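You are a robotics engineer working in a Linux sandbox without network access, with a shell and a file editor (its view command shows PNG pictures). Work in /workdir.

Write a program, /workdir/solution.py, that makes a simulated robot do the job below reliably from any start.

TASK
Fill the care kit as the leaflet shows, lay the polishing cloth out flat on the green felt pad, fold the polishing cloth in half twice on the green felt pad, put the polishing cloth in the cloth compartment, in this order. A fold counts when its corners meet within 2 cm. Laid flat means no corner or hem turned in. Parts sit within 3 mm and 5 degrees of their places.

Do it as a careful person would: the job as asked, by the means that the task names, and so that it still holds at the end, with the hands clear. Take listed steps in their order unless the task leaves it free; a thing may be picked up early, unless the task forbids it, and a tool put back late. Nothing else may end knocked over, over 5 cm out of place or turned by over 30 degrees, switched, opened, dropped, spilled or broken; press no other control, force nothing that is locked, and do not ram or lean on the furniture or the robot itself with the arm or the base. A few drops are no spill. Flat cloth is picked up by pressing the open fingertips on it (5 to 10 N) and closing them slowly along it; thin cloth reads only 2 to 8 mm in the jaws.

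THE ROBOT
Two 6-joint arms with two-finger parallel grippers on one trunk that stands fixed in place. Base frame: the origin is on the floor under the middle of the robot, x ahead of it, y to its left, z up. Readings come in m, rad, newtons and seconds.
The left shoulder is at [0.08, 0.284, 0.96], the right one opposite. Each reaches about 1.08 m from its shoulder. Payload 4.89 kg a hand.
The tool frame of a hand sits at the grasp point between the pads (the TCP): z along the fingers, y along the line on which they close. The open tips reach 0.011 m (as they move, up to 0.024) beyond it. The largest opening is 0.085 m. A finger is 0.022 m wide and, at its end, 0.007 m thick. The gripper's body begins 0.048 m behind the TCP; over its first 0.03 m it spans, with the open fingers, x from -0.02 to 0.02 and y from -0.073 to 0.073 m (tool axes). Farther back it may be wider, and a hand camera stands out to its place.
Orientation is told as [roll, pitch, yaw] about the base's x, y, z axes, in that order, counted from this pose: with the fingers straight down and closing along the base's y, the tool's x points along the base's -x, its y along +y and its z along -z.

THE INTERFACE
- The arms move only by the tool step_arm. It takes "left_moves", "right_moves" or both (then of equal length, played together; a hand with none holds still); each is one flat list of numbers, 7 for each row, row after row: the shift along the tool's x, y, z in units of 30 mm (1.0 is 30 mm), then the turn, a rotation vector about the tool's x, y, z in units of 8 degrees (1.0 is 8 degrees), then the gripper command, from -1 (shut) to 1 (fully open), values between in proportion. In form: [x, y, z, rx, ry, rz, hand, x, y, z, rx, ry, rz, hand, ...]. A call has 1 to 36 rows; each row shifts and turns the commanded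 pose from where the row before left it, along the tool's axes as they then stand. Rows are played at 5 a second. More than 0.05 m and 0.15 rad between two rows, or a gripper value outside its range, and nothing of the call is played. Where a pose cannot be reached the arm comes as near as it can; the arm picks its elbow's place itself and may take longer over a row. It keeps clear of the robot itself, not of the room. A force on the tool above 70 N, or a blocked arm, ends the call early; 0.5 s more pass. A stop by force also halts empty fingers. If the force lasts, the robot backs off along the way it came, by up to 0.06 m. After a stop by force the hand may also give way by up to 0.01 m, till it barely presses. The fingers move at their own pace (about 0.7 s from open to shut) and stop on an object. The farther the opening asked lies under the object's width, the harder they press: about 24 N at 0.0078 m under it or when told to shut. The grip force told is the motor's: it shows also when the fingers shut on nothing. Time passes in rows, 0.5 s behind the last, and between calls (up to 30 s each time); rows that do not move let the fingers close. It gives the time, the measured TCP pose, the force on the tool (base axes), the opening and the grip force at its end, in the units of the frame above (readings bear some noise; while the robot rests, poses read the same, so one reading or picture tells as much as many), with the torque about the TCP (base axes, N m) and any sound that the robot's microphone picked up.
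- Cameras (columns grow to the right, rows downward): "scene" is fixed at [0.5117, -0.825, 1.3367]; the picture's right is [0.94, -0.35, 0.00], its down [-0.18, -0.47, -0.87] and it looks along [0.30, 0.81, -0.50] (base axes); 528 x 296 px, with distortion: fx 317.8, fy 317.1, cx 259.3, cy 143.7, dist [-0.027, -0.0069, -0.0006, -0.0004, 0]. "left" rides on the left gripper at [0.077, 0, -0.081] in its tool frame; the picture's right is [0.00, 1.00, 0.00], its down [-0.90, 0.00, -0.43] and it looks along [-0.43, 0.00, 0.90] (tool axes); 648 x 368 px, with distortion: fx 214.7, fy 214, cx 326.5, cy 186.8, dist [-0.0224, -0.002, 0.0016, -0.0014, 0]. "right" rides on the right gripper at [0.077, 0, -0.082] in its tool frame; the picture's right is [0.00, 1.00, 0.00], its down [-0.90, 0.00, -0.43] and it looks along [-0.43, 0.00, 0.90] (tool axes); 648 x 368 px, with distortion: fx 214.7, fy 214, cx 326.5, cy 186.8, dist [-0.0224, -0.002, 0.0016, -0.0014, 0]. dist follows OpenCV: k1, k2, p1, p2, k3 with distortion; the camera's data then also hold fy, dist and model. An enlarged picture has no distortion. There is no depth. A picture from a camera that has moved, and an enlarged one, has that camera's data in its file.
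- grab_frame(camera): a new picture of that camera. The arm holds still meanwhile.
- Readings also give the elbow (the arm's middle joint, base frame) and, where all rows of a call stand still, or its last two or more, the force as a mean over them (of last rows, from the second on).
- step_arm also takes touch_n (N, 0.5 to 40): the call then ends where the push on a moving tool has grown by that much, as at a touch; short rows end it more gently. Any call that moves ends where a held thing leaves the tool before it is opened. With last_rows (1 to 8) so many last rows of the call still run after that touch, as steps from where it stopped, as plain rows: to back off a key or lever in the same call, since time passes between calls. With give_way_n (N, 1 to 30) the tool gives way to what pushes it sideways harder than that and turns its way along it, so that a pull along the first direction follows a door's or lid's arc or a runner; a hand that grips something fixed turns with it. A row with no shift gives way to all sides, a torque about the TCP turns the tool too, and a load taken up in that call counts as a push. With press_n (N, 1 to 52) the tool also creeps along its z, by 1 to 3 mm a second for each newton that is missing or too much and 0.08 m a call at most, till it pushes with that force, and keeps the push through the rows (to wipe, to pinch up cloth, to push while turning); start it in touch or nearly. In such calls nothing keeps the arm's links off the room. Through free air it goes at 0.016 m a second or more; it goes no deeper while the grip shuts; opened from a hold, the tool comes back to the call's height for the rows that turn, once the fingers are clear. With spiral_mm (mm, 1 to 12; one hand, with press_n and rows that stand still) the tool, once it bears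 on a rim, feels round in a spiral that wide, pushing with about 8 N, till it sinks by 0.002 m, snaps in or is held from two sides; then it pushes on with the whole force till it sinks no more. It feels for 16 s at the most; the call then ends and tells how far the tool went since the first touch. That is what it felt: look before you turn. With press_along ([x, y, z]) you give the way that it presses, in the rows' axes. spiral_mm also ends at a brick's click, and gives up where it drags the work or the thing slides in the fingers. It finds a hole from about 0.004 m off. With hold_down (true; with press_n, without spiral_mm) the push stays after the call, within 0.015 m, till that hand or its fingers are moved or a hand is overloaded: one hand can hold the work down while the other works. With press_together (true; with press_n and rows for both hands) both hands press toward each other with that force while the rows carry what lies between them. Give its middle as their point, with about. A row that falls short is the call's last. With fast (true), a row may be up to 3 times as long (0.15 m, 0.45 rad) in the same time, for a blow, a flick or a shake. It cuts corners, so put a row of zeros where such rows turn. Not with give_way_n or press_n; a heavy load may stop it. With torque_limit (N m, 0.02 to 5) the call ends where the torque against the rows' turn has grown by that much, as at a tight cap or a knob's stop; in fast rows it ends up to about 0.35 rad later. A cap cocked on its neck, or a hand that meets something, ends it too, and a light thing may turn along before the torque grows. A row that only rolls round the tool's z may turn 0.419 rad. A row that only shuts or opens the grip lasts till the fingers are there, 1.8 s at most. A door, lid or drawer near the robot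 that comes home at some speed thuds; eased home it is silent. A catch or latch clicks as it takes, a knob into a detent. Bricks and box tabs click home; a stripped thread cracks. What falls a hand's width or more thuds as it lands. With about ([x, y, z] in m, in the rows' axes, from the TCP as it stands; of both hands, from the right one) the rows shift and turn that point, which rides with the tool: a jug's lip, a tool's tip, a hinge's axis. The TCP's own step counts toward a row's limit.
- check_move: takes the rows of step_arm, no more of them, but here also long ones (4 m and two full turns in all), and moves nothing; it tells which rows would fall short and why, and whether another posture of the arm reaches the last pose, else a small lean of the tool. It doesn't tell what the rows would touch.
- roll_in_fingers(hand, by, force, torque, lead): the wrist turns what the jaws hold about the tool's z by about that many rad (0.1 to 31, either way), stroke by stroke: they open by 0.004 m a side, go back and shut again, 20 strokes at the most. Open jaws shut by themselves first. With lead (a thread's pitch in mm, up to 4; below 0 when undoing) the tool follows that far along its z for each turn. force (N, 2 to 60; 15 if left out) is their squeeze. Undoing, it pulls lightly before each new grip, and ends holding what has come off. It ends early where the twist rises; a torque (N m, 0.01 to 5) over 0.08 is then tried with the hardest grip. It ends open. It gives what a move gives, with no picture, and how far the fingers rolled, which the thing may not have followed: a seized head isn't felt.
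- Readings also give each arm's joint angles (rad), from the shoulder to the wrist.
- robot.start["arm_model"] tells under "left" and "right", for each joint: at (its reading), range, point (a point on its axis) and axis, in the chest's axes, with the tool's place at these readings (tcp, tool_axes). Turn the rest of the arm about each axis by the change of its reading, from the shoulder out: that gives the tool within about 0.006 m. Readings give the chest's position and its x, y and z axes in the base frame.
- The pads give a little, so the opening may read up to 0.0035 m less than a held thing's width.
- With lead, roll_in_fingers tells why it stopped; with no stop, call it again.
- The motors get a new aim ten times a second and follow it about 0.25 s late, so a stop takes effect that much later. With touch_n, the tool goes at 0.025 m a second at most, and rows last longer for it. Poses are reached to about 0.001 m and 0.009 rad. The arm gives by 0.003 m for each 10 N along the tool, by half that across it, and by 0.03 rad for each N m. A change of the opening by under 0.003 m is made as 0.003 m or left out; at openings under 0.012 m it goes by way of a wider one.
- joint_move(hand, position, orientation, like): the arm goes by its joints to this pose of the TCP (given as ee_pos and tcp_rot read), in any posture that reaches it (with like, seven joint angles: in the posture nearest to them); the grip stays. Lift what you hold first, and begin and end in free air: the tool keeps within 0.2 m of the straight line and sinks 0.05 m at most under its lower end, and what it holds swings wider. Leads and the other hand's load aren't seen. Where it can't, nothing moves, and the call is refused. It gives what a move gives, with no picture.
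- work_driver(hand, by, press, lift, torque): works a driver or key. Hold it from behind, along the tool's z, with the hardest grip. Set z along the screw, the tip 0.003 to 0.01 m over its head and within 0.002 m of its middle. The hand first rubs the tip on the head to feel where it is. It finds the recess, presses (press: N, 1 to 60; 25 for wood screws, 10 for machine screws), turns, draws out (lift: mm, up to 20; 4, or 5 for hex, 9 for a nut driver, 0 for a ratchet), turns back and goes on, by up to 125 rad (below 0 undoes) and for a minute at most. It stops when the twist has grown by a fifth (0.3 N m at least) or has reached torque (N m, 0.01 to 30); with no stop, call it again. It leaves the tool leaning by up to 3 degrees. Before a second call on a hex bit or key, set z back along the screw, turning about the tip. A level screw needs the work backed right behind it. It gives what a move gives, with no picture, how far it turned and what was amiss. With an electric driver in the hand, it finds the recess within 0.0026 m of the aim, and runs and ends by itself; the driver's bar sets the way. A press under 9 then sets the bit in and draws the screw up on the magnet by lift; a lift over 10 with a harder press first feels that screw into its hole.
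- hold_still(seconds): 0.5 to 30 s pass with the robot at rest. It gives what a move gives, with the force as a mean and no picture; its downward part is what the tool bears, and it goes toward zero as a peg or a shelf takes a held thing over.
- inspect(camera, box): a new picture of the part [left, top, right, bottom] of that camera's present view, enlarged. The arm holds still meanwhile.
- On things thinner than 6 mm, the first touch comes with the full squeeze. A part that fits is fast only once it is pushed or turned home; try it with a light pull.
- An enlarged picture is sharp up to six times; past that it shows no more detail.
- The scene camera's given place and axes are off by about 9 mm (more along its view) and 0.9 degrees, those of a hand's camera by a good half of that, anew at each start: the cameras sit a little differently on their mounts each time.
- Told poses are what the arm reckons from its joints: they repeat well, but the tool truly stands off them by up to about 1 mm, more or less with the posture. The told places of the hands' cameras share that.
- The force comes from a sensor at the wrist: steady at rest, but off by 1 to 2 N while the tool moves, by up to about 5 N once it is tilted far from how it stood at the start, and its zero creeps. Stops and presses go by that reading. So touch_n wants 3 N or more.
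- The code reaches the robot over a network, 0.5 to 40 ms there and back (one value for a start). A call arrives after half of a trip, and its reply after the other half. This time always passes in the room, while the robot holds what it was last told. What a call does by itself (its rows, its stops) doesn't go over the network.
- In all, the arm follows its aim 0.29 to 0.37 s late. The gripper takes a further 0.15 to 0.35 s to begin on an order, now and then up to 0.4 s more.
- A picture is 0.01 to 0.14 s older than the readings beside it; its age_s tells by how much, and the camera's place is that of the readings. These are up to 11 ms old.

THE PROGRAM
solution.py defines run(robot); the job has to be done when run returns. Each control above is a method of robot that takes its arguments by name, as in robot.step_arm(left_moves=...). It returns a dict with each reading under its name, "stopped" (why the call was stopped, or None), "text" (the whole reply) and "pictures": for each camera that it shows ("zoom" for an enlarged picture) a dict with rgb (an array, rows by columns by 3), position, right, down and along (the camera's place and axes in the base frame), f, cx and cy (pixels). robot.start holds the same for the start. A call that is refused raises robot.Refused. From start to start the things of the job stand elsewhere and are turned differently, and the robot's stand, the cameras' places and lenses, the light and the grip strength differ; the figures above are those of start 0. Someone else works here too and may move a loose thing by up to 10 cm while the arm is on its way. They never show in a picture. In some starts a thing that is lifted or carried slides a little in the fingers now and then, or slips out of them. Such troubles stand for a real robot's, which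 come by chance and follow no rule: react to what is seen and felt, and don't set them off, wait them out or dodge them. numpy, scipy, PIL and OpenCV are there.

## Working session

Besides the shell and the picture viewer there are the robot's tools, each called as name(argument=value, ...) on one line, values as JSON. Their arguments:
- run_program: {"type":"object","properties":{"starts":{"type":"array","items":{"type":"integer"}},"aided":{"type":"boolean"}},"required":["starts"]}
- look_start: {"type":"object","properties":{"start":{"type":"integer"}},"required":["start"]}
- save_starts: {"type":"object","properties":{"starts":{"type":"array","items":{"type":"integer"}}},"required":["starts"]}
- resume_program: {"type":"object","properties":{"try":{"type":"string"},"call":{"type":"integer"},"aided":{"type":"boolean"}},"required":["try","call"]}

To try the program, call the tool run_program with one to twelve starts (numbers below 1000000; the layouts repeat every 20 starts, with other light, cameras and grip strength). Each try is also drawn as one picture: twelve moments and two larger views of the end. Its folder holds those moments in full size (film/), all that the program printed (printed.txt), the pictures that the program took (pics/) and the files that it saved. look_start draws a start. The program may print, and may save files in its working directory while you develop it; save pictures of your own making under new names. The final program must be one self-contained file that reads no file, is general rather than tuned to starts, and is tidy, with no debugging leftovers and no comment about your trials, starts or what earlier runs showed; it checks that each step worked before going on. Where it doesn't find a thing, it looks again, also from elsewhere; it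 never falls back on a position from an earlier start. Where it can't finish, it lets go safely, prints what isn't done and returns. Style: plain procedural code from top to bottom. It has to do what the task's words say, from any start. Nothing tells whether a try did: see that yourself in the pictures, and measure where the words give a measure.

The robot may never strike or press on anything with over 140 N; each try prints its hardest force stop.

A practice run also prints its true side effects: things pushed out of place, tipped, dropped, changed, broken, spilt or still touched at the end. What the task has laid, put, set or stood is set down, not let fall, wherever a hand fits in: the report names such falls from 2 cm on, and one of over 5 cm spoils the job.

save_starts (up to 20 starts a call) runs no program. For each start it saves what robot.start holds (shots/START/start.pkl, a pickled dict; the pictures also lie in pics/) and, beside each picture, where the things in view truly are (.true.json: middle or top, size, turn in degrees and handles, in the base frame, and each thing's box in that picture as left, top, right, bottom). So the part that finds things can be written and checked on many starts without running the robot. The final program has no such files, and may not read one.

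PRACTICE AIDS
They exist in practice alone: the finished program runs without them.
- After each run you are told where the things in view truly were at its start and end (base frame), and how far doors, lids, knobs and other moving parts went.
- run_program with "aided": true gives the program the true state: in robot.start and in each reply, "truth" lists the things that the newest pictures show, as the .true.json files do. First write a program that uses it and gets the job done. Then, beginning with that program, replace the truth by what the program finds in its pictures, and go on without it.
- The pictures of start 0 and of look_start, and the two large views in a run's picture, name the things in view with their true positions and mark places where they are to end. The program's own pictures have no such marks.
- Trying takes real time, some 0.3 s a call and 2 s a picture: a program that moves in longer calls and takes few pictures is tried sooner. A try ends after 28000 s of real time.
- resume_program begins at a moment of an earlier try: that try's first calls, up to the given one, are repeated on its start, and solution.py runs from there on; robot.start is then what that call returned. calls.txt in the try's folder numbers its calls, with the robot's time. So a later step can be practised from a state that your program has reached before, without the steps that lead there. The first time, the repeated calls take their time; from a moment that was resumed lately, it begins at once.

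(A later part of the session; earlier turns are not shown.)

```bash
cd /workdir && cat src/35_survey.py src/40_kit.py
```

```text
# ---------------------------------------------------------------- getting to know the bench

TOUCH_GAP = 0.0016


class Stuck(Exception):
    """The job cannot go on."""


def view_pose(hand, place, x, y, z, yaw=0.0, lean=0.0):
    return reachable(hand, placed(place, vec(x, y, z)), place[3] + yaw, lean * heading(place[3])[:2])


def look_down(hand, spot, height, size):
    """An enlarged picture of a place from straight above it, with the fingers shut."""
    move(hand, reachable(hand, vec(spot[0] + 0.1 * (0.3 - height), spot[1], S["table"] + height)), step=0.048, width=0)
    return look(hand, spot, size)


def park(hand):
    """Take a hand up and off to its own side."""
    q = here(hand)
    high = max(q[2], S["table"] + 0.2)
    side = S["pad"][1] + (0.36 if hand == "left" else -0.5)
    rest = pose(vec(S["edge"], side, S["table"] + 0.25))
    if not move(hand, reachable(hand, at_height(q, high), q[3]), rest, step=0.048):
        move(hand, rest, step=0.048)


def sight_pad():
    pic = prepared(S["robot"].start["pictures"]["left"], "left", here("left"), opening("left"))
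    for y, lean in ((0.2, (0, 0)), (0.3, (0.3, -0.3)), (0.4, (0.3, 0.3))):
        pad = find_pad(pic, 0.75)
        if pad is not None:
            return pad
        move("left", pose(vec(0.65, y, 1.1), 0, lean), width=0)
        S["grey"].clear()
        pic = look("left")
    raise Stuck("the felt pad was not found")


def feel_table():
    """The table's height, from a touch on the pad."""
    spot = placed(S["pad"], vec(-0.06, 0.05, 0))
    move("left", pose(spot + 0.04 * UP), step=0.048)
    move("left", pose(spot - 0.05 * UP), step=0.005, touch_n=3)
    if not touched():
        raise Stuck("the felt pad is not where it was seen")
    return here("left")[2] - PAD_SIZE[2] - TOUCH_GAP


def sight_tray(near):
    """The tray's place, seen from above a point or else from both sides of it."""
    for aside in (0.0, -0.15, 0.15):
        move("right", view_pose("right", vec(*near[:2], S["table"], 0), -0.15, aside, 0.24, 0, -0.1), step=0.048)
        tray = find_tray([look("right")], near, 0.25)
        if tray is not None:
            return tray
    raise Stuck("the tray was not found")


def bench_middle():
    return S["tray"][:3] + (-0.08, -0.05, 0)


def overview(aside=0.0):
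    """Three pictures of the table's front part, from which the loose parts are placed.

    Pictures from aside are also taken from farther forward, where they show the foot of the tray's wall.
    """
    pics = []
    tray = vec(*S["tray"][:3], 0)
    for y in sorted((0.08, -0.08, -0.24), key=lambda y: abs(tray[1] + y - here("right")[1])):
        q = view_pose("right", tray, 1.8 * abs(aside) - 0.15, y + aside, 0.22, 3 * aside, -0.2 - 2.5 * abs(aside))
        move("right", q, step=0.048, width=0)
        pics.append(look("right"))
    if S["end"] is None:
        start = vec(S["edge"] + 0.12, tray[1] - 0.18, S["table"])
        end = table_ends(pics, start, vec(0, -1, 0), np.linspace(-0.1, 0.1, 21), 90)
        S["end"] = start[1] - (end or 0.4)
    spot_parts(pics, bench_middle(), 0.45)
    return pics


def look_closely(spot, aside=(0, 0)):
    """An enlarged picture of a place on the bench, with the right hand's camera above it or off to a side."""
    move("right", reachable("right", at_height(spot, S["table"] + 0.145) + (0.077 + aside[0], aside[1], 0)),
         step=0.048, width=0)
    return look("right", spot[:3], 0.2)


def sight_lying(pics, name):
    """The place of a part that has fallen on its side, or None.

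    What looks like it is seen again from right above, where an upright part cannot pass for a lying one.
    """
    pics = without(pics, other_things(name))
    for _ in range(3):
        score, place = match_lying(pics, name, bench_middle(), 0.45)
        if score < 0.22:
            break
        pics = without(pics, [lying_points(name, place)])
        for _ in range(2):
            pic = without([look_closely(place)], other_things(name))[0]
            place, met = fit_lying(pic, name, match_lying([pic], name, place, 0.08)[1])
            score, upright = match_part([pic], name, place, 0.05)
            if score > 0.1 and fit_part(pic, name, upright)[1] > max(met, 0.85):
                S["loose"][name] = upright
                return None
            if met < 0.55:
                break
            if met > (0.73 if name in FLAT_PARTS else 0.6) and apart(place, pic["eye"]) < 0.025:
                return place
    return None


def calibrate(pics, place, model, reaches):
    """Fit a thing's place and the camera's mount error together, from new first guesses till the edges are met."""
    hand, fits = pics[0]["hand"], []
    for shift in [np.zeros(3)] + [0.014 * heading(k * QUARTER / 2) for k in range(8)]:
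        S["mount"][hand] = np.zeros(6)
        fits.append((*fit_edges(pics, place + (*shift, 0), model, reaches, mount_too=True), S["mount"][hand]))
        if fits[-1][1] > 0.75:
            break
    place, _, S["mount"][hand] = max(fits, key=lambda fit: fit[1])
    return place


def survey():
    """Find the pad, the table and the tray, and with them how the hand cameras truly sit."""
    S.update(packed=[], loose={}, tray=None, end=None)
    S["pad"] = sight_pad()
    move("left", view_pose("left", S["pad"], -0.06, 0, 0.24), step=0.048, width=0)
    S["grey"].clear()
    pics = {"left": [look("left")], "right": []}
    again = find_pad(pics["left"][0], S["pad"][2])
    S["pad"] = S["pad"] if again is None else again
    S["pad"][2] = S["table"] = feel_table()
    move("left", shifted(here("left"), 0.1 * UP), step=0.048)
    S["grip"]["right"] = 0
    S["tray"] = sight_tray(S["pad"][:3] + (0.05, -0.4, 0))
    for left, right in (((-0.04, 0.02, 0.22, 1.4), (-0.03, -0.10, 0.13, 1.4)),
                        ((-0.08, 0.10, 0.12, 0, 0.5), (-0.06, -0.08, 0.24, 0, 0.45)),
                        ((-0.04, 0.00, 0.22, -1.5), (-0.03, -0.13, 0.13, -1.4))):
        follow({"left": [view_pose("left", S["pad"], *left)], "right": [view_pose("right", S["tray"], *right)]}, 0.048)
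        for hand in HANDS:
            pics[hand].append(look(hand))
    S["pad"] = calibrate(pics["left"], S["pad"], pad_model, (0.035, 0.016, 0.008, 0.004))
    S["tray"] = calibrate(pics["right"], S["tray"], tray_model, (0.016, 0.008, 0.004, 0.003))
    rim = placed(S["pad"], vec(-PAD_SIZE[0] / 2, 0, 0))
    corrected = [aimed(pic, S["mount"]["left"]) for pic in pics["left"]]
    margin = table_ends(corrected, rim, vec(-1, 0, 0), np.linspace(-0.15, 0.15, 31), 10)
    if margin is None:
        raise Stuck("the table's front edge was not found")
    S["edge"] = rim[0] - margin
    park("left")


# ---------------------------------------------------------------- filling the kit

CAMERA_BOX = ((0.02, 0.0, -0.14), (0.10, 0.035, -0.09))
WRIST_BOX = ((-0.04, 0.0, -0.25), (0.04, 0.04, -0.10))
HOVER = 0.118
POCKET_DEPTH = TRAY_PLATE - TRAY_FLOOR
SIDE_STEPS = (0.0, 0.06, -0.06)

# Where a pocket is felt for, in steps along the pads (the way in which a part can slide) and across them.
PROBE_STEP = 0.0015
PROBES = ((0, 0), (1, 0), (-1, 0), (0, 1), (0, -1), (1, 1), (-1, -1), (1, -1), (-1, 1),
          (2, 0), (-2, 0), (0, 2), (0, -2), (3, 0), (-3, 0), (4, 0), (-4, 0))


def tray_rims():
    """Points on the tops of the tray's walls and of its divider."""
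    rims = [rectangle_edges((0, 0), np.subtract(TRAY_SIZE[:2], 2 * inset), z, 0.004, 0)[0]
            for inset in (0, TRAY_WALL) for z in (TRAY_SIZE[2], TRAY_SIZE[2] - 0.006)]
    divider = [(x, y, TRAY_SIZE[2]) for x in np.arange(-0.096, 0.097, 0.004) for y in (-0.031, -0.025)]
    return placed(S["tray"], np.concatenate(rims + [divider]))


def obstacles(but=None):
    return np.concatenate([tray_rims()] + packed_shapes(0) + loose_shapes(but, 0))


def surroundings(name, spot):
    """What the fingers may meet round a fallen part: the other things, and the tray's and the table's tops."""
    ground = grid(spot, 0.075, 0, 0.003).reshape(-1, 3)
    return np.concatenate([obstacles(but=name), ground + np.outer(ground_height(ground), UP)])


def clearance(q, width, points, more=()):
    """The least gap between these points and the hand."""
    local = (points[np.linalg.norm(points[:, :2] - q[:2], axis=1) < 0.13] - q[:3]) @ tool_axes(q)
    local[:, 1] = np.abs(local[:, 1])
    gap = 0.05
    for low, high in (*finger_boxes(width), CAMERA_BOX, *more):
        out = np.maximum(low - local, local - high)
        gap = (np.linalg.norm(np.maximum(out, 0), axis=1) + np.minimum(out.max(1), 0)).min(initial=gap)
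    return gap


def grasp_pose(name, place, grasp):
    """The hand's pose on a part that stands at a place. It leans only in the plane of the pads."""
    yaw = place[3] + grasp["turn"]
    height = PARTS[name]["hold"] + 0.011 * abs(np.sin(grasp["lean"])) - tip_shortfall(grasp["width"])
    return pose(place[:3] + grasp["along"] * heading(yaw) + height * UP, yaw, grasp["lean"] * heading(yaw)[:2])


def within_reach(q):
    outward = arm_plane("right", q[:3])
    return abs(q[3] - outward) < 2.9 and all(stretch("right", shifted(q, z * UP)) < LONGEST_STRETCH for z in (0, 0.1))


def plan_grasp(name):
    """The grasp, and the turns of the part at both ends, that leave the fingers the most room."""
    part, place, goal, near = PARTS[name], S["loose"][name], pocket_place(name), obstacles(but=name)
    if np.size(part["size"]) == 1:
        kinds = [dict(turn=0.0, along=0.0, width=part["width"])]
        starts, ends = np.radians(range(-130, 131, 10)), goal[3] + np.radians(range(-100, 101, 5))
    else:
        kinds = [dict(turn=0.0, along=a, width=part["size"][1]) for a in (0, -0.012, 0.012, -0.022, 0.022)]
        kinds += [dict(turn=QUARTER, along=0.0, width=part["size"][0])]
        starts, ends = wrap(place[3], np.pi) + np.pi * vec(-1, 0, 1), goal[3] + np.pi * vec(-1, 0)
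    options = []
    for kind in kinds:
        for end in ends:
            for lean in np.arange(0, 0.45, 0.03) * np.sign(np.cos(end + kind["turn"] - arm_plane("right", goal[:3]))):
                grasp = dict(kind, lean=lean, end=end - goal[3])
                q = grasp_pose(name, vec(*goal[:3], end), grasp)
                if within_reach(q) and abs(q[3]) < 2:
                    room = clearance(q, kind["width"] + 0.005, near)
                    worth = min(room, 0.004) - 0.0004 * abs(q[3]) - 0.004 * abs(lean) - 0.05 * abs(kind["along"])
                    options.append((worth - 0.003 * (kind["width"] > 0.07), room, grasp))
                    break
    best = None
    for worth, room, grasp in sorted(options, key=lambda option: -option[0])[:8]:
        for start in starts:
            for spare in (0.02, 0.012):
                trial = dict(grasp, start=start, open=min(grasp["width"] + spare, WIDEST))
                q = grasp_pose(name, vec(*place[:3], start), trial)
                if within_reach(q):
                    gap = clearance(q, trial["open"], near)
                    total = worth + min(gap, 0.008) + 0.1 * spare - 0.0005 * abs(start - goal[3] - grasp["end"])
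                    if best is None or total > best[0]:
                        best = (total, dict(trial, room=min(room, gap)))


def start_place(name, grasp):
    place = S["loose"][name]
    is_round = np.size(PARTS[name]["size"]) == 1
    return vec(*place[:3], grasp["start"] + (0 if is_round else wrap(place[3] - grasp["start"], np.pi)))


def rise(hand, z):
    q = here(hand)
    if q[2] < z - 0.005:
        move(hand, shifted(q, (z - q[2]) * UP))


def pick_part(name, insist):
    """Take hold of a part. Returns the grasp, or None if things were not where they had been seen.

    To insist is to go on although a neighbour is not recognised.
    """
    grasp = plan_grasp(name)
    for _ in range(3):
        if grasp is None:
            return None
        seen = S["loose"][name]
        q = grasp_pose(name, start_place(name, grasp), grasp)
        move("right", shifted(q, (S["table"] + HOVER - q[2]) * UP), step=0.048, width=grasp["open"])
        pic = look("right", seen[:3] + 0.03 * UP, 0.24)
        if not parts_unmoved(pic) and not insist:
            return None
        S["loose"][name], met = fit_part(without([pic], loose_shapes(but=name))[0], name, S["loose"][name])
        if met < 0.55:
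            return None
        q = grasp_pose(name, start_place(name, grasp), grasp)
        if apart(seen, S["loose"][name]) < 0.012 and \
                clearance(q, grasp["open"], obstacles(but=name)) > min(grasp["room"], 0.004) - 0.002:
            break
        grasp = plan_grasp(name)
    else:
        return None
    clear = shifted(q, (height_of(name) - PARTS[name]["hold"] + 0.012) * UP)
    move("right", clear)
    move("right", q, step=0.005, touch_n=5)
    if S["now"]["stopped"]:
        return None
    settle("right", q)
    set_grip(["right"], 0)
    if not holds_part(grasp):
        set_grip(["right"], grasp["open"])
        return None
    return grasp


def held_place(name, grasp):
    """Where the part in the right hand is, going by the hand's pose."""
    q = here("right")
    yaw = q[3] - grasp["turn"]
    return vec(*(q[:3] - grasp_pose(name, vec(0, 0, 0, yaw), grasp)[:3]), yaw)


def holds_part(grasp):
    return abs(opening("right") - grasp["width"] + 0.001) < 0.004


def seat_pose(name, grasp):
    return grasp_pose(name, pocket_place(name) + (0, 0, 0, grasp["end"]), grasp)


def move_load(q, step):
    """Move the right hand with a part in it. Returns whether the part is still held as it was."""
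    width = opening("right")
    if move("right", q, step=step) and opening("right") > width - 0.003:
        return True
    set_grip(["right"], 0)
    return False


def has_load():
    return S["grip"]["right"] == 0 and opening("right") > 0.005


def carry(name, q, load, lowest):
    """Bring the held part over a pose, just so high that its box (in the tool's axes) clears what is on the way.

    lowest is the fingertips' height with that box on the table. Returns whether the part is still held.
    """
    start, width, near = here("right"), opening("right"), obstacles(but=name)
    unseen = [height_of(other) for other in PARTS if other not in (name, *S["packed"], *S["loose"])]
    for z in lowest + np.arange(max([TRAY_SIZE[2], *unseen]) + 0.007, 0.12, 0.003):
        a, b = at_level(start, max(z, start[2])), at_level(q, z)
        if min(clearance(a + (b - a) * k, width, near, [load]) for k in np.linspace(0.1, 0.9, 25)) > 0.006:
            break
    return move_load(a, 0.02) and move_load(b, 0.03)


def carry_part(name, grasp, q):
    """Carry an upright part, with room for it to slide down in the jaws."""
    part = PARTS[name]
    half = np.max(part["size"]) / 2 + abs(grasp["along"])
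    slide = height_of(name) - part["hold"]
    sag = min(slide, 0.022) - 0.005 if holds_part(grasp) else slide
    load = ((-half, 0, -0.03), (half, half, part["hold"] + sag + half * abs(grasp["lean"])))
    return carry(name, q, load, grasp_pose(name, vec(0, 0, S["table"] + sag, 0), grasp)[2])


def track_tray(pic, hidden=()):
    """Follow the tray, which lies loose, in a picture. False if it is no longer close to its place."""
    masked = without([pic], packed_shapes() + loose_shapes() + list(hidden))
    fits = [fit_edges(masked, S["tray"], tray_model, reaches) for reaches in ((0.003, 0.002), (0.008, 0.004, 0.002))]
    place, met = max(fits, key=lambda fit: fit[1])
    if met > 0.6:
        S["tray"] = place
    return met > 0.6


def lower_onto(q):
    """Go straight down on a pose till the hand or its load touches. Returns how far short of it that is."""
    start = shifted(q, (here("right")[2] - q[2]) * UP)
    move("right", start, step=0.02)
    settle("right", start)
    move("right", shifted(q, -0.003 * UP), step=0.003, touch_n=4)
    return here("right")[2] - q[2]


def seat_part(name, grasp, probes):
    """Lower the held part into its pocket; where it lands on the rim, try again close by."""
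    seat = seat_pose(name, grasp)
    for along, across in probes:
        short = lower_onto(shifted(seat, PROBE_STEP * turn(seat[3]) @ vec(along, across, 0)))
        if 0.003 < short < 0.8 * POCKET_DEPTH:
            move("right", shifted(here("right"), -(short + 0.002) * UP), step=0.003, touch_n=9)
        if not holds_part(grasp) or short > POCKET_DEPTH + 0.005:
            return False
        if here("right")[2] - seat[2] < 0.6 * POCKET_DEPTH:
            return True
        move("right", shifted(here("right"), 0.005 * UP))
    return False


def pack_part(name, grasp, probes):
    """Take the held part to its pocket. If it slides in the jaws or will not go in, set it down where it stood."""
    back = here("right")
    del S["loose"][name]
    if carry_part(name, grasp, seat_pose(name, grasp)):
        in_hand = part_points(name, held_place(name, grasp), 0.006)
        if track_tray(look("right", pocket_place(name)[:3], 0.26), [in_hand]) and seat_part(name, grasp, probes):
            S["packed"].append(name)
    if name not in S["packed"] and has_load():
        if apart(here("right"), back) < 0.005 or carry_part(name, grasp, back):
            lower_onto(back)
    set_grip(["right"], grasp["width"] + 0.005)
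    return name in S["packed"]


def standing_place():
    """Where a fallen part is stood up: on the pad, so near the table's edge that a level hand has room."""
    return vec(S["edge"] + 0.06, S["pad"][1] - 0.11, pad_top(), 0)


def lying_grasp(name, place):
    """The hand's pose on a lying part, slanted toward the part's foot, and the pose in which the part stands.

    None where the fingers have no room beside the part.
    """
    part, near = PARTS[name], surroundings(name, place)
    waist = place[:3] + (part["waist"] - height_of(name) / 2) * heading(place[3]) + part["size"] / 2 * UP
    outward = arm_plane("right", waist)
    yaw = outward + np.clip(wrap(place[3] - outward), -2.85, 2.85)
    options = []
    for slant in np.arange(-0.1, 0.55, 0.05):
        clear_lying = (part["size"] / 2 - 0.002 - 0.011 * abs(np.sin(slant))) / np.cos(slant)
        clear_standing = (part["waist"] - 0.004 - 0.011 * np.cos(slant)) / max(np.sin(slant), 0.01)
        past_axis = min(0.016, clear_lying, clear_standing) + tip_shortfall(part["size"])
        q = advanced(pose(waist, yaw, -slant * heading(yaw)[:2]), past_axis)
        upright = advanced(pose(standing_place()[:3] + part["waist"] * UP, 0, (QUARTER - slant, 0)), past_axis)
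        room = min(clearance(q, part["size"] + spare, near, [WRIST_BOX]) for spare in (0, 0.008, 0.016))
        if within_reach(q) and room > -0.001:
            options.append((min(room, 0.002) + 0.004 * slant + 0.3 * min(past_axis, 0.012), q, upright))
    return max(options, key=lambda option: option[0])[1:] if options else None


def stand_up(name, q, upright):
    """Take a part that lies on its side and set it upright. Returns whether that was done."""
    size, high = PARTS[name]["size"], S["table"] + 0.14
    move("right", at_level(advanced(q, -0.06), high - 0.02), advanced(q, -0.06), width=size + 0.016)
    move("right", q, step=0.005, touch_n=5)
    if here("right")[2] < q[2] + 0.004:
        set_grip(["right"], 0)
    half = 0.6 * height_of(name)
    load = ((-half, 0, -0.04), (half, size / 2, size / 2))
    held = abs(opening("right") - size) < 0.005 and carry(name, pose(upright[:3]), load, S["table"] + size / 2)
    held = held and move_load(shifted(upright, 0.025 * UP), 0.03)
    if has_load():
        lower_onto(upright if held else at_level(here("right"), q[2]))
    set_grip(["right"], size + 0.016)
    clear = advanced(here("right"), -0.05)
    move("right", clear, at_level(clear, high), pose(at_height(clear, high)))
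    return held


def view_tray(y):
    """A picture from above a point on the tray's middle line, with the tray's place brought up to date."""
    for _ in range(2):
        pic = look_down("right", placed(S["tray"], vec(0, y, TRAY_PLATE)), 0.19, 0.34)
        if track_tray(pic):
            break
        S["tray"] = sight_tray(S["tray"][:3])
    return pic


def in_pocket(pic, name):
    place = pocket_place(name)
    hiding = [part_points(other, pocket_place(other), 0.002) for other in S["packed"]
              if other != name and height_of(other) > height_of(name) - 0.005]
    return match_part(without([pic], hiding), name, place, 0.008, 0.001, place[2])[0] > 0.16


def empty_pockets():
    """The parts that are not in their pockets, seen from up to three sides."""
    missing = list(PARTS)
    for y in (-0.1, -0.05, -0.15):
        if missing:
            pic = view_tray(y)
            missing = [name for name in missing if not in_pocket(pic, name)]
    return missing


def sight_stray(pics, name):
    """Points that fill a part which has come to lie on the tray or to lean on something; none if it is not seen."""
    lump = stray_lump(pics + [view_tray(y) for y in (-0.12, 0, 0.12)], name, bench_middle(), 0.36, 0.004)
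    if len(lump):
        middle = lump.mean(0)
        pics = [look_closely(middle, aside) for aside in ((0, 0.18), (-0.1, 0), (0, -0.18), (0, 0))]
        lump = stray_lump(pics, name, middle, 0.07, 0.002)
    return lump


def stray_grasp(name, lump):
    """The pose and the opening with which the jaws reach well down a lump's sides, where it is as wide as the part.

    Grasps that lie askew to the lump, or like one that has failed, are worth less.
    """
    middle, deepest = lump.mean(0), 0.034 if name in FLAT_PARTS else 0.018
    sizes = [size for size in np.append(PARTS[name]["size"], height_of(name)) if size < 0.07]
    near, options = surroundings(name, middle), []
    for yaw in np.radians(range(-90, 90, 10)):
        local = (lump - middle) @ turn(yaw)
        askew = abs(np.corrcoef(local[:, 0], local[:, 1])[0, 1])
        for along in np.ptp(local[:, 0]) * vec(0, -0.2, 0.2):
            between = local[np.abs(local[:, 0] - along) < 0.011]
            if len(between) < 0.1 * len(local):
                continue
            low, high = np.percentile(between[:, 1], (1, 99))
            centre = middle + turn(yaw) @ vec(along, (low + high) / 2, between[:, 2].mean())
            size = min(sizes, key=lambda size: abs(high - low - size))
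            misfit = abs(high - low - size)
            failed = sum(apart(q, centre) < 0.008 and abs(wrap(q[3] - yaw, np.pi)) < 0.4 for q in S["failed"])
            worth = -misfit - 0.2 * abs(along) - 0.02 * askew - 0.008 * failed - 0.003 * (size != np.min(PARTS[name]["size"]))
            for spare in (0.02, 0.008):
                width = min(size + misfit + spare, WIDEST)
                for depth in np.arange(deepest, -0.01, -0.002):
                    q = reachable("right", centre - (depth + tip_shortfall(size)) * UP, yaw)
                    if min(clearance(q, size, near), clearance(q, width, near)) > 0.001:
                        grip = 0.5 * min(depth, deepest - 0.006) + min(depth, 0)
                        options.append((worth + grip + 0.15 * spare, q, width))
                        break
    return max(options, key=lambda option: option[0])[1:] if options else None


def fetch_stray(name, lump):
    """Take a part however it lies and set it down on the pad, where there is room. Returns whether it was moved."""
    grasp = stray_grasp(name, lump) if len(lump) else None
    if grasp is None:
        return False
    q, width = grasp
    move("right", advanced(q, (q[2] - S["table"] - 0.145)), advanced(q, -0.05), width=width)
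    move("right", q, step=0.005, touch_n=5)
    if here("right")[2] < q[2] + 0.006:
        set_grip(["right"], 0)
    held = has_load()
    if held:
        half, hang = np.linalg.norm((lump - q[:3])[:, :2], axis=1).max(), q[2] - lump[:, 2].min() + 0.015
        goal = pose(placed(S["pad"], vec(-0.11, -0.12, 0.008)), q[3], q[4:])
        carry(name, goal, ((-half, 0, -0.03), (half, half, hang)), S["table"] + hang)
        if has_load():
            lower_onto(at_level(here("right"), goal[2]))
    else:
        S["failed"].append(q)
    set_grip(["right"], width)
    rise("right", S["table"] + 0.145)
    return held


def search_for(name, misses):
    """Look over the bench anew for a part that may have been moved or may have fallen, and get it upright.

    Returns whether the part was only moved into the open, so that it has to be looked for once more.
    """
    S["tray"] = sight_tray(S["tray"][:3])
    pics = overview(SIDE_STEPS[misses % 3])
    fallen = sight_lying(pics, name) if "waist" in PARTS[name] else None
    if fallen is None:
        return (name not in S["loose"] or misses > 1) and fetch_stray(name, sight_stray(pics, name))
    S["loose"].pop(name, None)
    poses = lying_grasp(name, fallen)
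    if poses is None or misses > 1:
        return fetch_stray(name, lying_points(name, fallen))
    if stand_up(name, *poses):
        S["loose"][name] = standing_place()
    return False


def find_and_pack(name):
    misses, S["failed"] = 0, []
    for attempt in range(8):
        if (attempt or name not in S["loose"]) and search_for(name, misses):
            misses = 0
            continue
        grasp = pick_part(name, attempt > 1) if name in S["loose"] else None
        misses = 0 if grasp else misses + 1
        done = grasp and pack_part(name, grasp, PROBES if attempt > 1 else PROBES[:9])
        rise("right", S["table"] + HOVER)
        if done:
            return
    raise Stuck(f"the {name} could not be packed")


def fill_kit():
    for aside in SIDE_STEPS:
        overview(aside)
        if len(S["loose"]) == len(PARTS):
            break
    missing = list(PARTS)
    for _ in range(2):
        for name in missing:
            find_and_pack(name)
        missing = empty_pockets()
        if not missing:
            return
        S["packed"] = [name for name in PARTS if name not in missing]
    raise Stuck(f"the {missing[0]} does not stay in its pocket")
```

```bash
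cd /workdir && cat src/50_spread.py
```

```text
# ---------------------------------------------------------------- laying the cloth out

SIDE = 0.294
CELL = 0.001
SNAG_FORCE = 6


def pad_top():
    return S["table"] + PAD_SIZE[2]


def cloth_points(pic, centre, half, z, in_tray=False, past_edge=-0.002):
    """The cloth as points a millimetre apart at the height z; none if it is not there."""
    pics = without([pic], packed_shapes() + ([] if in_tray else [tray_points(0.004)]))
    plan = plan_view(pics, "cloth on pine" if in_tray else "cloth", centre, half, [z], CELL)
    cells = grid(centre, half, z, CELL)
    labels, _ = ndimage.label(ndimage.binary_closing((plan > 0.5) & (cells[..., 0] > S["edge"] - past_edge)))
    sizes = np.bincount(labels.ravel())
    sizes[0] = 0
    return cells[(sizes > max(0.4 * sizes.max(), 0.003 / CELL ** 2))[labels]]


def area(points):
    return len(points) * CELL ** 2


def farthest(points, way):
    return points[(points @ way).argmax()]


def leftward(way):
    return np.cross(UP, way)


def corners_of(points):
    """The cloth's corners, anticlockwise from the far left one, and the width of the bluntest."""
    skew = wrap(np.radians(cv2.minAreaRect(points[:, :2].astype(np.float32) * 1000)[2]), QUARTER)
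    corners, blunt = [], 0.0
    for k in range(4):
        way = heading(skew + (k + 0.5) * QUARTER)
        corners.append(farthest(points, way))
        blunt = max(blunt, np.ptp(points[(points - corners[-1]) @ way > -0.005] @ leftward(way)))
    return np.array(corners), blunt


def sight_cloth():
    """The cloth, wherever it lies on the bench."""
    for x, y in ((-0.05, 0.28), (-0.05, 0.0), (0.0, 0.5)):
        move("left", view_pose("left", S["pad"], x, y, 0.27), step=0.048, width=0)
        points = cloth_points(look("left"), here("left")[:3], 0.5, S["table"] + 0.01)
        if len(points):
            return points
    raise Stuck("the cloth was not found")


def holds_cloth(hand):
    return 0.0007 < opening(hand) < 0.009


def clamped(hands, thickest):
    """Whether the jaws have shut on cloth no thicker than this. Where a stiff fold blocks them, they shut anew."""
    for _ in range(3):
        blocked = [hand for hand in hands if opening(hand) >= thickest]
        if blocked:
            set_grip(blocked, max(opening(hand) for hand in blocked) + 0.006)
            set_grip(blocked, 0)
    return all(0.0007 < opening(hand) < thickest for hand in hands)


def grasp_tip(heap):
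    """Take the raised corner of the heap by its faces, with the left hand."""
    outward, pitch = heading(np.radians(-139)), np.radians(38)
    near = farthest(heap, outward) - 0.04 * outward
    close = cloth_points(look_down("left", near, 0.14, 0.2), near, 0.12, S["table"] + 0.009)
    if not len(close):
        return False
    tip = farthest(close, outward)
    yaw = bearing(heap.mean(0) - tip) + 0.1
    spot = at_height(tip, S["table"] + 0.011 * np.sin(pitch) + 0.002) + 0.011 * heading(yaw)
    q = pose(spot, yaw, pitch * heading(yaw)[:2])
    back = shifted(q, -0.04 * heading(yaw) + 0.005 * UP)
    move("left", shifted(back, 0.06 * UP), back, width=0.028)
    move("left", q, step=0.01)
    set_grip(["left"], 0)
    return clamped(["left"], 0.009)


def corner_pose(spot, yaw, slant):
    """The left hand's pose with a corner in it; the slant lets the cloth's diagonal hang straight."""
    return reachable("left", spot, yaw, -slant * heading(yaw)[:2])


def hang_before_edge(y, yaw):
    """Lift the held cloth clear and let it down before the table's edge."""
    x, low, high, start = S["edge"], S["table"] + 0.025, S["table"] + 0.38, here("left")
    lifted = 0.9 * at_height(start, S["table"] + 0.13) + 0.1 * vec(x, y, high)
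    move("left", reachable("left", lifted, start[3], start[4:] / 2),
         pose(vec(x + 0.1, (start[1] + y) / 2, high), (start[3] + yaw) / 2),
         corner_pose(vec(x - 0.12, y, high), yaw, 0.8), corner_pose(vec(x - 0.12, y, low + 0.125), yaw, 0.8), step=0.035)
    move("left", corner_pose(vec(x - 0.035, y, low), yaw, 0.8), step=0.02)


def drag(way):
    """Draw the held cloth along a way. Where it catches on the table's edge, lift it free and go on."""
    for slope in (0.7, 1.0, 1.3, 1.5):
        move("left", *way, step=0.005, touch_n=SNAG_FORCE)
        q = here("left")
        if not touched() or apart(q, way[-1]) < 0.012:
            break
        span = max(q[0] - S["edge"], 0.03)
        freeing = [shifted(q, vec(span * np.cos(a) - span, 0, span * np.sin(a))) for a in (0.5 * slope, slope)]
        move("left", shifted(q, vec(-0.012, 0, 0.005)), *freeing, step=0.02)
        move("left", shifted(freeing[1], 0.02 * vec(np.cos(slope), 0, np.sin(slope))), step=0.005, touch_n=SNAG_FORCE)
        move("left", freeing[0], shifted(q, vec(-0.012, 0, 0)), step=0.02)
        way = [p for p in way if apart(p, way[-1]) < apart(q, way[-1])]
    return holds_cloth("left") and apart(here("left"), way[-1]) < 0.012


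def drawn_cloth():
    """The cloth that the left hand draws along, as points about that hand."""
    return cloth_points(look("right"), S["pad"][:3] + (0, 0.08, 0), 0.36, pad_top()) - here("left")[:3]


def draw_onto_pad(yaw):
    """Draw the held cloth over the table's edge, which opens it, and swing it round square onto the pad."""
    arc = [placed(S["pad"], vec(0.118, -0.118, PAD_SIZE[2] + 0.012))]
    for k in range(8):
        arc.insert(0, at_height(arc[0] - 0.036 * heading((k - 7.5) * np.pi / 32 - 0.87), S["table"] + 0.02))
    hang_before_edge(arc[0][1], yaw)
    straight = [corner_pose(vec(S["edge"] + 0.12, *arc[0][1:]), yaw, 0.8), corner_pose(arc[0], yaw, 0.5)]
    if not drag(straight):
        return False
    wings = drawn_cloth()[:, 1]
    if min(-wings.min(initial=0), wings.max(initial=0)) < 0.155:
        return False
    swing = [corner_pose(arc[k], yaw - k * np.pi / 32, 0.5 - 0.05 * k) for k in range(1, 9)]
    return drag(swing) and area(drawn_cloth()) > 0.6 * SIDE ** 2


def let_go(hands, width=0.03):
    set_grip(hands, width)
    follow({hand: [shifted(here(hand), 0.08 * UP - 0.015 * tool_axes(here(hand))[:, 2])] for hand in hands}, 0.03)


def lay_corner_down():
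    """Set the held corner down and stroke it flat. False if it clung to the fingers, which then hold it again."""
    S["one layer"] = min(opening("left"), 0.0015)
    q, ahead = here("left"), heading(-QUARTER / 2)
    low = shifted(q, 0.008 * ahead + (pad_top() + 0.008 - q[2]) * UP)
    way = [low, shifted(low, 0.016 * ahead + 0.005 * UP), shifted(low, 0.03 * ahead + 0.006 * UP),
           shifted(low, 0.02 * ahead + 0.08 * UP)]
    follow({"left": [reachable("left", p[:3], p[3], p[4:]) for p in way]}, 0.008, widths=[0, 0.032, 0.032, 0.032])
    set_grip(["left"], 0)
    if holds_cloth("left"):
        return False
    stroke(q[:3] - 0.014 * ahead, 0.015 * ahead)
    return True


def stroke(spot, shift):
    """Press the shut fingertips on the cloth and slide it along with them."""
    hand = "left" if spot[1] > S["pad"][1] or spot[0] > S["pad"][0] else "right"
    if hand == "right":
        move("left", pose(vec(S["edge"] + 0.1, S["pad"][1] + 0.2, S["table"] + 0.28)), step=0.048)
    q = reachable(hand, at_height(spot, pad_top()) + shift + 0.02 * UP)
    q = shifted(q, -shift - 0.02 * UP)
    move(hand, reachable(hand, q[:3] + 0.1 * UP), shifted(q, 0.015 * UP), width=0)
    move(hand, shifted(q, -0.008 * UP), step=0.004, touch_n=3)
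    q = shifted(here(hand), -0.0015 * UP)
    move(hand, q, shifted(q, shift), step=0.006)
    move(hand, shifted(q, shift + 0.01 * UP), reachable(hand, q[:3] + shift + 0.1 * UP))
    if hand == "right":
        watch_pad()


def squared(corners):
    """Where the corners of the smooth cloth belong. A diagonal that is taut already stays as it lies."""
    half = SIDE / np.sqrt(2)
    taut = [k for k in range(4) if apart(corners[k], corners[k - 2]) > 2 * half - 0.008] or list(range(4))
    middle = corners[taut].mean(0)
    out = unit(sum(turn(-k * QUARTER) @ (corners[k] - middle) for k in taut))
    return np.array([middle + half * turn(k * QUARTER) @ out for k in range(4)])


def on_pad(points, margin):
    return np.abs((points - S["pad"][:3]) @ turn(S["pad"][3]))[:, :2].max() < PAD_SIZE[0] / 2 + margin


def smoothed_corners():
    """Stroke the pleats out of the cloth. Returns its corners if it then lies flat on the pad, else None."""
    for strokes_left in (3, 2, 1, 0):
        points = cloth_points(look_down("left", S["pad"][:3], 0.3, 0.5), S["pad"][:3], 0.26, pad_top() + 0.001)
        if area(points) < 0.75 * SIDE ** 2:
            return None
        corners, blunt = corners_of(points)
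        lacks = squared(corners) - corners
        slack = np.linalg.norm(lacks, axis=1)
        if slack.max() < (0.006 if strokes_left > 1 else 0.01):
            return corners if blunt < 0.022 and area(points) > 0.93 * SIDE ** 2 and on_pad(corners, 0.015) else None
        for k in np.flatnonzero(slack > 0.005) if strokes_left else ():
            stroke(corners[k] + 0.03 * unit(points.mean(0) - corners[k]), lacks[k] + 0.002 * unit(lacks[k]))
    return None


def watch_pad():
    """Put the right hand where its camera sees the pad and the left arm has room."""
    move("right", pose(vec(S["edge"] + 0.02, S["pad"][1] - 0.22, S["table"] + 0.28), 0, (0, 0.35)), step=0.048, width=0)


def spread_cloth():
    """Lay the heap out flat on the pad. Returns the cloth's corners."""
    watch_pad()
    for _ in range(4):
        if grasp_tip(sight_cloth()):
            break
        let_go(["left"])
    else:
        raise Stuck("no corner of the cloth could be taken")
    for attempt in range(6):
        if draw_onto_pad(QUARTER if attempt % 2 else 0.2 - QUARTER) and lay_corner_down():
            break
    else:
        raise Stuck("the cloth did not open")
    corners = smoothed_corners()
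    if corners is None:
        raise Stuck("the cloth does not lie flat")
    return corners
```

```bash
cd /workdir && cat src/60_fold.py
```

```text
# ---------------------------------------------------------------- folding the cloth and putting it away

PINCH_WIDTH = 0.041
OVERHANG = 0.023
HEM_PITCH = 1.1
CREASE_PITCH = 1.2
CREASE_BITE = 0.007
TOE_IN = {"left": 0.1, "right": -0.4}


def pinch_pose(hand, spot, yaw, lean):
    """The pose for a pinch of flat cloth; it leans only in the plane of the pads, as far as reach demands."""
    while True:
        q = pose(spot + 0.011 * abs(np.sin(lean)) * UP + 0.02 * lean * heading(yaw), yaw, lean * heading(yaw)[:2])
        outward = np.sign((spot - S["base"][hand]) @ heading(yaw))
        if stretch(hand, shifted(q, 0.01 * UP)) < LONGEST_STRETCH + 0.005 or abs(lean) > 0.6:
            return q
        lean += 0.03 * outward


def pinch(poses):
    """Press the open fingertips on the flat cloth, shut them slowly and lift it a little.

    Returns whether each hand has a clean ridge of two layers; if not, the cloth is put down again.
    """
    follow({hand: [reachable(hand, q[:3] + 0.07 * UP, q[3], q[4:]), shifted(q, 0.01 * UP)]
            for hand, q in poses.items()}, widths=[PINCH_WIDTH] * 2)
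    pressed = {}
    for hand, q in poses.items():
        move(hand, shifted(q, 0.004 * UP), shifted(q, -0.01 * UP), step=0.004, touch_n=3)
        pressed[hand] = shifted(q, (here(hand)[2] - q[2] - 0.0033) * UP)
    follow({hand: [q] * 8 for hand, q in pressed.items()}, widths=[*np.linspace(PINCH_WIDTH, 0, 7), 0])
    follow({hand: [shifted(q, 0.012 * UP), shifted(q, 0.025 * UP), shifted(q, 0.025 * UP)] for hand, q in pressed.items()})
    if all(S["one layer"] + 0.00015 < opening(hand) < 0.0045 for hand in poses):
        S["two layers"] = min(opening(hand) for hand in poses)
        return True
    follow({hand: [shifted(q, 0.008 * UP)] for hand, q in pressed.items()}, 0.012)
    let_go(list(poses))
    return False


def strip_middle():
    """The y of the folded cloth's middle: on the pad, and where both arms reach it."""
    return np.clip(0.13, S["pad"][1] - 0.075, S["pad"][1] + 0.075)


def far_hem(spots, along):
    """From the left hand as it stands: where the strip's far end is, in line with each of these spots."""
    centre = np.mean(spots, 0)
    points = cloth_points(look("left", centre, 0.2), centre, 0.12, pad_top() + 0.002)
    in_line = [points[np.abs((points - spot) @ leftward(along)) < 0.01] - spot for spot in spots]
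    return np.array([spot + along * ((line @ along).max() if len(line) else 0) for spot, line in zip(spots, in_line)])


def pinch_middles(corners, aside):
    """Pinch the middles of the cloth's far and near hems."""
    poses = {}
    for hand, left, right, inward, lean in (("left", corners[0], corners[3], -0.022, 0.0),
                                            ("right", corners[1], corners[2], 0.015, 0.1)):
        hem = unit(right - left)
        spot = left + (max(apart(left, right) / 2, SIDE / 2 - 0.001) + aside) * hem + inward * leftward(hem)
        poses[hand] = pinch_pose(hand, at_height(spot, pad_top()), bearing(leftward(hem)), lean)
    return pinch(poses)


def fold_once():
    """Lift the pinched cloth so that it hangs double, and lay it down on the pad as a strip.

    The strip is then drawn toward the robot till its end juts out over the table's edge.
    """
    start = {hand: here(hand) for hand in HANDS}
    span, skew = apart(start["left"], start["right"]), bearing(start["left"] - start["right"])
    first = at_height(start["left"] + start["right"], 2 * pad_top()) / 2

    def carry(way, step):
        follow({hand: [reachable(hand, middle + side * span * heading(angle), start[hand][3] + angle - skew,
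                                 start[hand][4:]) for middle, angle in way]
                for hand, side in (("left", 0.5), ("right", -0.5))}, step)

    last, left = vec(S["pad"][0] - 0.025, strip_middle() - 0.074, pad_top()), vec(0, 1, 0)
    carry([(first + 0.08 * UP, skew), (first + 0.15 * UP, skew), (last + 0.17 * left + 0.17 * UP, 0)], 0.02)
    carry([(last + behind * left + height * UP, 0)
           for behind, height in ((0.17, 0.135), (0.14, 0.125), (0.08, 0.08), (0, 0.012))], 0.015)
    last = vec(S["edge"] - 0.003 + span / 2, last[1], pad_top() + 0.012)
    for _ in range(3):
        if not all(holds_cloth(hand) for hand in HANDS):
            break
        carry([(last, 0.025)], 0.012)
        end = far_hem([at_height(here("left"), pad_top()) + (0.02, 0.105, 0)], vec(1, 0, 0))[0]
        lack = OVERHANG - SIDE + end[0] - S["edge"]
        if abs(lack) < 0.003:
            break
        last[0] -= np.clip(lack if lack > 0 else lack - 0.008, -0.03, 0.03)
    held = all(holds_cloth(hand) for hand in HANDS)
    let_go(HANDS)
    return held


def sight_folded(height, size, thickness):
    """The folded cloth's points, its corners, and the way from its near end to its far end."""
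    park("right")
    spot = vec(S["pad"][0] - 0.03, strip_middle(), S["table"])
    points = cloth_points(look_down("left", spot, height, size), spot, 0.24, pad_top() + thickness)
    if not len(points):
        return points, np.zeros((4, 3)), vec(1, 0, 0)
    corners = corners_of(points)[0] * (1, 1, 0) + pad_top() * UP
    return points, corners, unit(corners[0] + corners[3] - corners[1] - corners[2])


def is_neat(points, along, length, width):
    """Whether the cloth fills a rectangle that is no larger than this."""
    sides = (np.ptp(points @ along), np.ptp(points @ leftward(along))) if len(points) else (0, 0)
    return 0.8 * length < sides[0] < length and 0.75 * width < sides[1] < width and area(points) > 0.8 * np.prod(sides)


def hem_pose(hand, tip, along, pitch):
    """A hand's pose on a hem that runs across a direction. It is pitched forward as far as reach demands."""
    while True:
        tilt = Rotation.from_rotvec(-pitch * leftward(along)) * Rotation.from_rotvec(-TOE_IN[hand] * along)
        q = pose_of(tip, tilt.as_matrix() @ tool_axes(pose(tip, bearing(along) - np.sign(TOE_IN[hand]) * QUARTER)))
        if stretch(hand, q) < LONGEST_STRETCH or pitch > 0.7:
            return q
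        pitch += 0.02


def follow_hem(way, along, step, widths=None):
    """Move both hands; each entry of the way holds their fingertips' places and their pitch."""
    return follow({hand: [hem_pose(hand, tips[k], along, pitch) for tips, pitch in way]
                   for k, hand in enumerate(HANDS)}, step, widths)


def grasp_hem(near, along):
    """Take the strip's drooping end by its faces; the lower fingers swing it up before the jaws shut."""
    def jaws(gap, ahead, height):
        lower = near + ahead * along + height * UP
        return lower + gap / 2 * (np.cos(HEM_PITCH) * along + np.sin(HEM_PITCH) * UP), HEM_PITCH

    def work_jaws(stages):
        follow_hem([jaws(*stage) for stage in stages], along, 0.02, [stage[0] for stage in stages])

    aside = np.outer((1, -1), leftward(along))
    way_in = [(near + 0.1 * aside + 0.18 * UP, 0.4), (near + 0.02 * aside - 0.04 * along + 0.08 * UP, 0.9),
              jaws(0.056, -0.045, -0.03), jaws(0.056, -0.02, -0.03), jaws(0.056, 0.005, -0.03)]
    closing = [(0.056, 0.005, -0.024), (0.05, 0.005, -0.018), (0.044, 0.004, -0.012), (0.038, 0.002, -0.006),
               (0.032, 0, -0.001), (0.024, 0, 0.001), (0.016, -0.001, 0.002), (0.008, -0.002, 0.003)] + [(0, 0, 0.006)] * 3
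    if follow_hem(way_in, along, 0.035, [0.056] * 5):
        work_jaws(closing)
        if clamped(HANDS, 0.005):
            return True
        work_jaws([(0.032, -0.002, 0.003)] * 3 + closing[3::-1])
    follow_hem(way_in[::-1], along, 0.035, [0.056] * 5)
    return False


def fold_again(corners, along):
    """Turn the end of the strip that juts out over onto its other end.

    The arch is just taut enough for the fold to reach the strip's middle before it closes to a crease.
    """
    far_left, near_left, near_right, far_right = corners
    near = np.array([near_left - 0.022 * leftward(along), near_right + 0.026 * leftward(along)])
    near -= np.outer(near[:, 0] - S["edge"] + 0.009, along) / along[0]
    far = far_left - np.outer((0.022, 0.022 + apart(*near)), unit(far_left - far_right))
    bite = SIDE - np.linalg.norm(far - near, axis=1)
    if bite.min() < 0.004 or not grasp_hem(near, along):
        return False

    def arch(end, stations):
        follow_hem([(near + share * (end - near) + height * UP, pitch) for share, height, pitch in stations], along, 0.02)

    arch(far - np.outer(bite + 0.02, along),
         ((0.03, 0.045, 0.9), (0.15, 0.08, 0.55), (0.32, 0.104, 0.2), (0.52, 0.115, 0), (0.68, 0.107, -0.15)))
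    end = far_hem(far, along) - np.outer(bite + 0.015, along)
    arch(end, ((0.8, 0.085, -0.2), (0.9, 0.054, -0.2), (1, 0.019, 0)))
    held = all(opening(hand) > 0.0007 for hand in HANDS)
    follow_hem([(end + ahead * along + height * UP, 0) for ahead, height in ((0.012, 0.019), (0.03, 0.016), (0.03, 0.046))],
               along, 0.005, [0.03] * 3)
    follow_hem([(end + 0.04 * np.outer((1, -1), leftward(along)) + 0.13 * UP, 0)], along, 0.04)
    return held


def sweep_corners(corner, along):
    """Pass the shut fingertips low over the place where the cloth's corners meet, to lay down any that stands up."""
    for out in (unit(2 * along + leftward(along)), unit(along + 2 * leftward(along))):
        way = [reachable("left", corner + ahead * out + height * UP, bearing(out) - QUARTER)
               for ahead, height in ((-0.04, 0.04), (-0.04, 0.012), (-0.026, 0.0085), (0.018, 0.0075), (0.026, 0.04))]
        move("left", way[0], step=0.048, width=0)
        move("left", *way[1:], step=0.012)


def fold_cloth(corners):
    """Fold the flat cloth twice. Returns the packet's points and its direction."""
    for aside in (0, -0.003, 0.003, 0):
        if pinch_middles(corners, aside):
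            break
        watch_pad()
        corners = smoothed_corners()
        if corners is None:
            raise Stuck("the cloth no longer lies flat")
    else:
        raise Stuck("the cloth could not be pinched")
    fold_once()
    for _ in range(3):
        strip, corners, along = sight_folded(0.26, 0.44, 0.002)
        if not is_neat(strip, along, 0.3, 0.175):
            raise Stuck("the first fold is not neat")
        if fold_again(corners, along):
            break
    park("right")
    sweep_corners(corners[0], along)
    packet, _, along = sight_folded(0.22, 0.36, 0.005)
    if not is_neat(packet, along, 0.175, 0.175):
        raise Stuck("the second fold is not neat")
    return packet, along


def overhang_at(y):
    """How far the cloth juts out over the table's edge."""
    spot = vec(S["edge"], y, S["table"])
    move("right", pose(spot + (0.065, 0, 0.07)))
    points = cloth_points(look("right", spot, 0.16), spot, 0.08, S["table"] + 0.002, past_edge=0.05)
    return S["edge"] - points[np.abs(points[:, 1] - y) < 0.01][:, 0].min(initial=S["edge"] + 0.08)


def draw_to_edge(way_down, y):
    """Come down on the packet with the open fingertips and draw it along, till they stand over the table's edge."""
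    move("right", shifted(way_down[0], 0.08 * UP), shifted(way_down[0], 0.016 * UP), width=0.04)
    move("right", *way_down, step=0.003)
    move("right", here("right"), here("right"), press_n=6)
    move("right", pose(vec(min(S["edge"] + 0.006, here("right")[0]), y, here("right")[2])), step=0.006, press_n=6)
    last = pose(vec(S["edge"] - 0.007, y, here("right")[2] - 0.002))
    move("right", shifted(here("right"), -0.002 * UP), last, step=0.006)
    move("right", shifted(last, 0.04 * UP), step=0.015)


def slide_to_edge(points, along):
    """Press the packet's last fold flat and draw it by that till it juts out over the table's edge. Returns its y.

    The flat crease ties the top layer to the bottom one, so that the layers do not slide on each other.
    """
    across = leftward(along)
    middle = ((points @ across).max() + (points @ across).min()) / 2
    crease = farthest(points[np.abs(points @ across - middle) < 0.001], -along)
    draw_to_edge([pose(at_height(crease + behind * along, pad_top() + height), bearing(along))
                  for behind, height in ((0.003, 0.0123), (0.013, 0.0063), (0.015, 0.0033))], crease[1])
    return crease[1]


def pin_packet(y):
    """Smooth the packet's top layer away from the crease with the left fingertips, and hold it down."""
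    way_down = [pose(vec(S["edge"] + behind, y + 0.005, pad_top() + height), -QUARTER)
                for behind, height in ((0.03, 0.018), (0.04, 0.007), (0.045, 0.0045))]
    move("left", shifted(way_down[0], vec(0.03, 0.05, 0.08)), way_down[0], width=0)
    move("left", *way_down[1:], step=0.004)
    move("left", here("left"), here("left"), press_n=4)


def unpin_packet():
    move("left", shifted(here("left"), 0.025 * UP), shifted(here("left"), vec(0.04, 0.06, 0.1)))


def grasp_crease(y, juts):
    """Take the crease that juts out by its faces. Returns how deep it then lies in the jaws, or 0.

    The lower finger comes up under it as the jaws shut, while the other hand keeps the top layer from
    being drawn in. Jaws that find only the outer layer draw it farther out and take a deeper bite.
    """
    def jaws(gap, ahead, height):
        lower = vec(S["edge"] + ahead, y, S["table"] + height)
        return pose(lower + gap / 2 * vec(np.cos(CREASE_PITCH), 0, np.sin(CREASE_PITCH)), -QUARTER, (CREASE_PITCH, 0))

    def work_jaws(stages, ahead):
        follow({"right": [jaws(gap, ahead, height) for gap, height in stages]}, 0.02, [gap for gap, _ in stages])

    ahead = min(CREASE_BITE - juts, -0.003)
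    way_in = [pose(vec(S["edge"] - 0.04, y, S["table"] + 0.09), -QUARTER, (0.8, 0))]
    way_in += [jaws(0.048, ahead - back, -0.022) for back in (0.04, 0.016, 0)]
    closing = [(0.048, -0.022), (0.04, -0.014), (0.032, -0.007), (0.024, -0.002), (0.016, 0), (0.008, 0.001)]
    if move("right", *way_in[:3], step=0.025, width=0.048):
        for drawn_out in (0, 0.015):
            pin_packet(y)
            move("right", way_in[-1])
            work_jaws(closing[1:] + [(0, 0.003)] * 3, ahead)
            shut = clamped(["right"], 0.007)
            unpin_packet()
            if not shut:
                break
            if drawn_out or opening("right") > S["two layers"] + 0.00055:
                return juts + ahead + drawn_out
            move("right", jaws(0, ahead - 0.015, 0.003), step=0.005)
            work_jaws(closing[::-1], ahead - 0.015)
    move("right", *way_in[::-1], step=0.025, width=0.048)
    return 0


def take_packet(points, along):
    """Bring the packet to the table's edge and take it by its crease. Returns how deep that lies in the jaws, or 0."""
    y = slide_to_edge(points, along)
    for _ in range(4):
        juts = overhang_at(y)
        if juts > CREASE_BITE + 0.002:
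            return grasp_crease(y, juts)
        if juts < -0.03:
            break
        draw_to_edge([pose(vec(S["edge"] + 0.011 - juts, y, pad_top() + height)) for height in (0.0083, 0.0013)], y)
    return 0


def lay_in_compartment(bite):
    """Lift the held packet till it hangs, and draw it over the tray's near wall, which keeps its layers together.

    The fingers point the way of the draw, so that the packet meets the wall with its bulging side.
    """
    ahead = heading(wrap(S["tray"][3], np.pi))
    floor, q = placed(S["tray"], COMPARTMENT), here("right")

    def at(x, height, pitch):
        return reachable("right", floor + x * ahead + height * UP, bearing(ahead) - QUARTER, pitch * ahead[:2])

    peel = [pose(q[:3] + (x, 0, z), -QUARTER, (pitch, 0)) for x, z, pitch in ((0, 0.04, 1.0), (0.03, 0.1, 0.7), (0.08, 0.18, 0.5))]
    move("right", *peel, at(-0.17, 0.18, 0.5), step=0.02)
    move("right", at(-0.17, 0.15, 0.5), at(-0.135, 0.138, 0.5), at(-0.08, 0.12, 0.4), step=0.014)
    move("right", at(-0.02, 0.085, 0.3), at(0.037 - bite, 0.045, 0.2), at(0.065 - bite, 0.018, 0.2), step=0.014)
    q = here("right")
    follow({"right": [q, q, shifted(q, 0.01 * UP + 0.008 * ahead), shifted(q, 0.1 * UP + 0.008 * ahead)]}, 0.015, [0.022] * 4)


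def lies_in_compartment():
    pic = view_tray(COMPARTMENT[1])
    floor = placed(S["tray"], COMPARTMENT)
    points = cloth_points(pic, floor, 0.16, floor[2] + 0.008, in_tray=True)
    return area(points) > 0.6 * (SIDE / 2) ** 2 and np.abs((points - floor) @ turn(S["tray"][3]))[:, :2].max() < 0.098


def stow_cloth(packet, along):
    park("left")
    view_tray(COMPARTMENT[1])
    for _ in range(4):
        bite = take_packet(packet, along) if len(packet) else 0
        if bite:
            break
        packet, _, along = sight_folded(0.22, 0.36, 0.005)
        park("left")
    else:
        raise Stuck("the folded cloth could not be taken")
    park("left")
    lay_in_compartment(bite)
    if not lies_in_compartment():
        raise Stuck("the cloth does not lie within its compartment")
```

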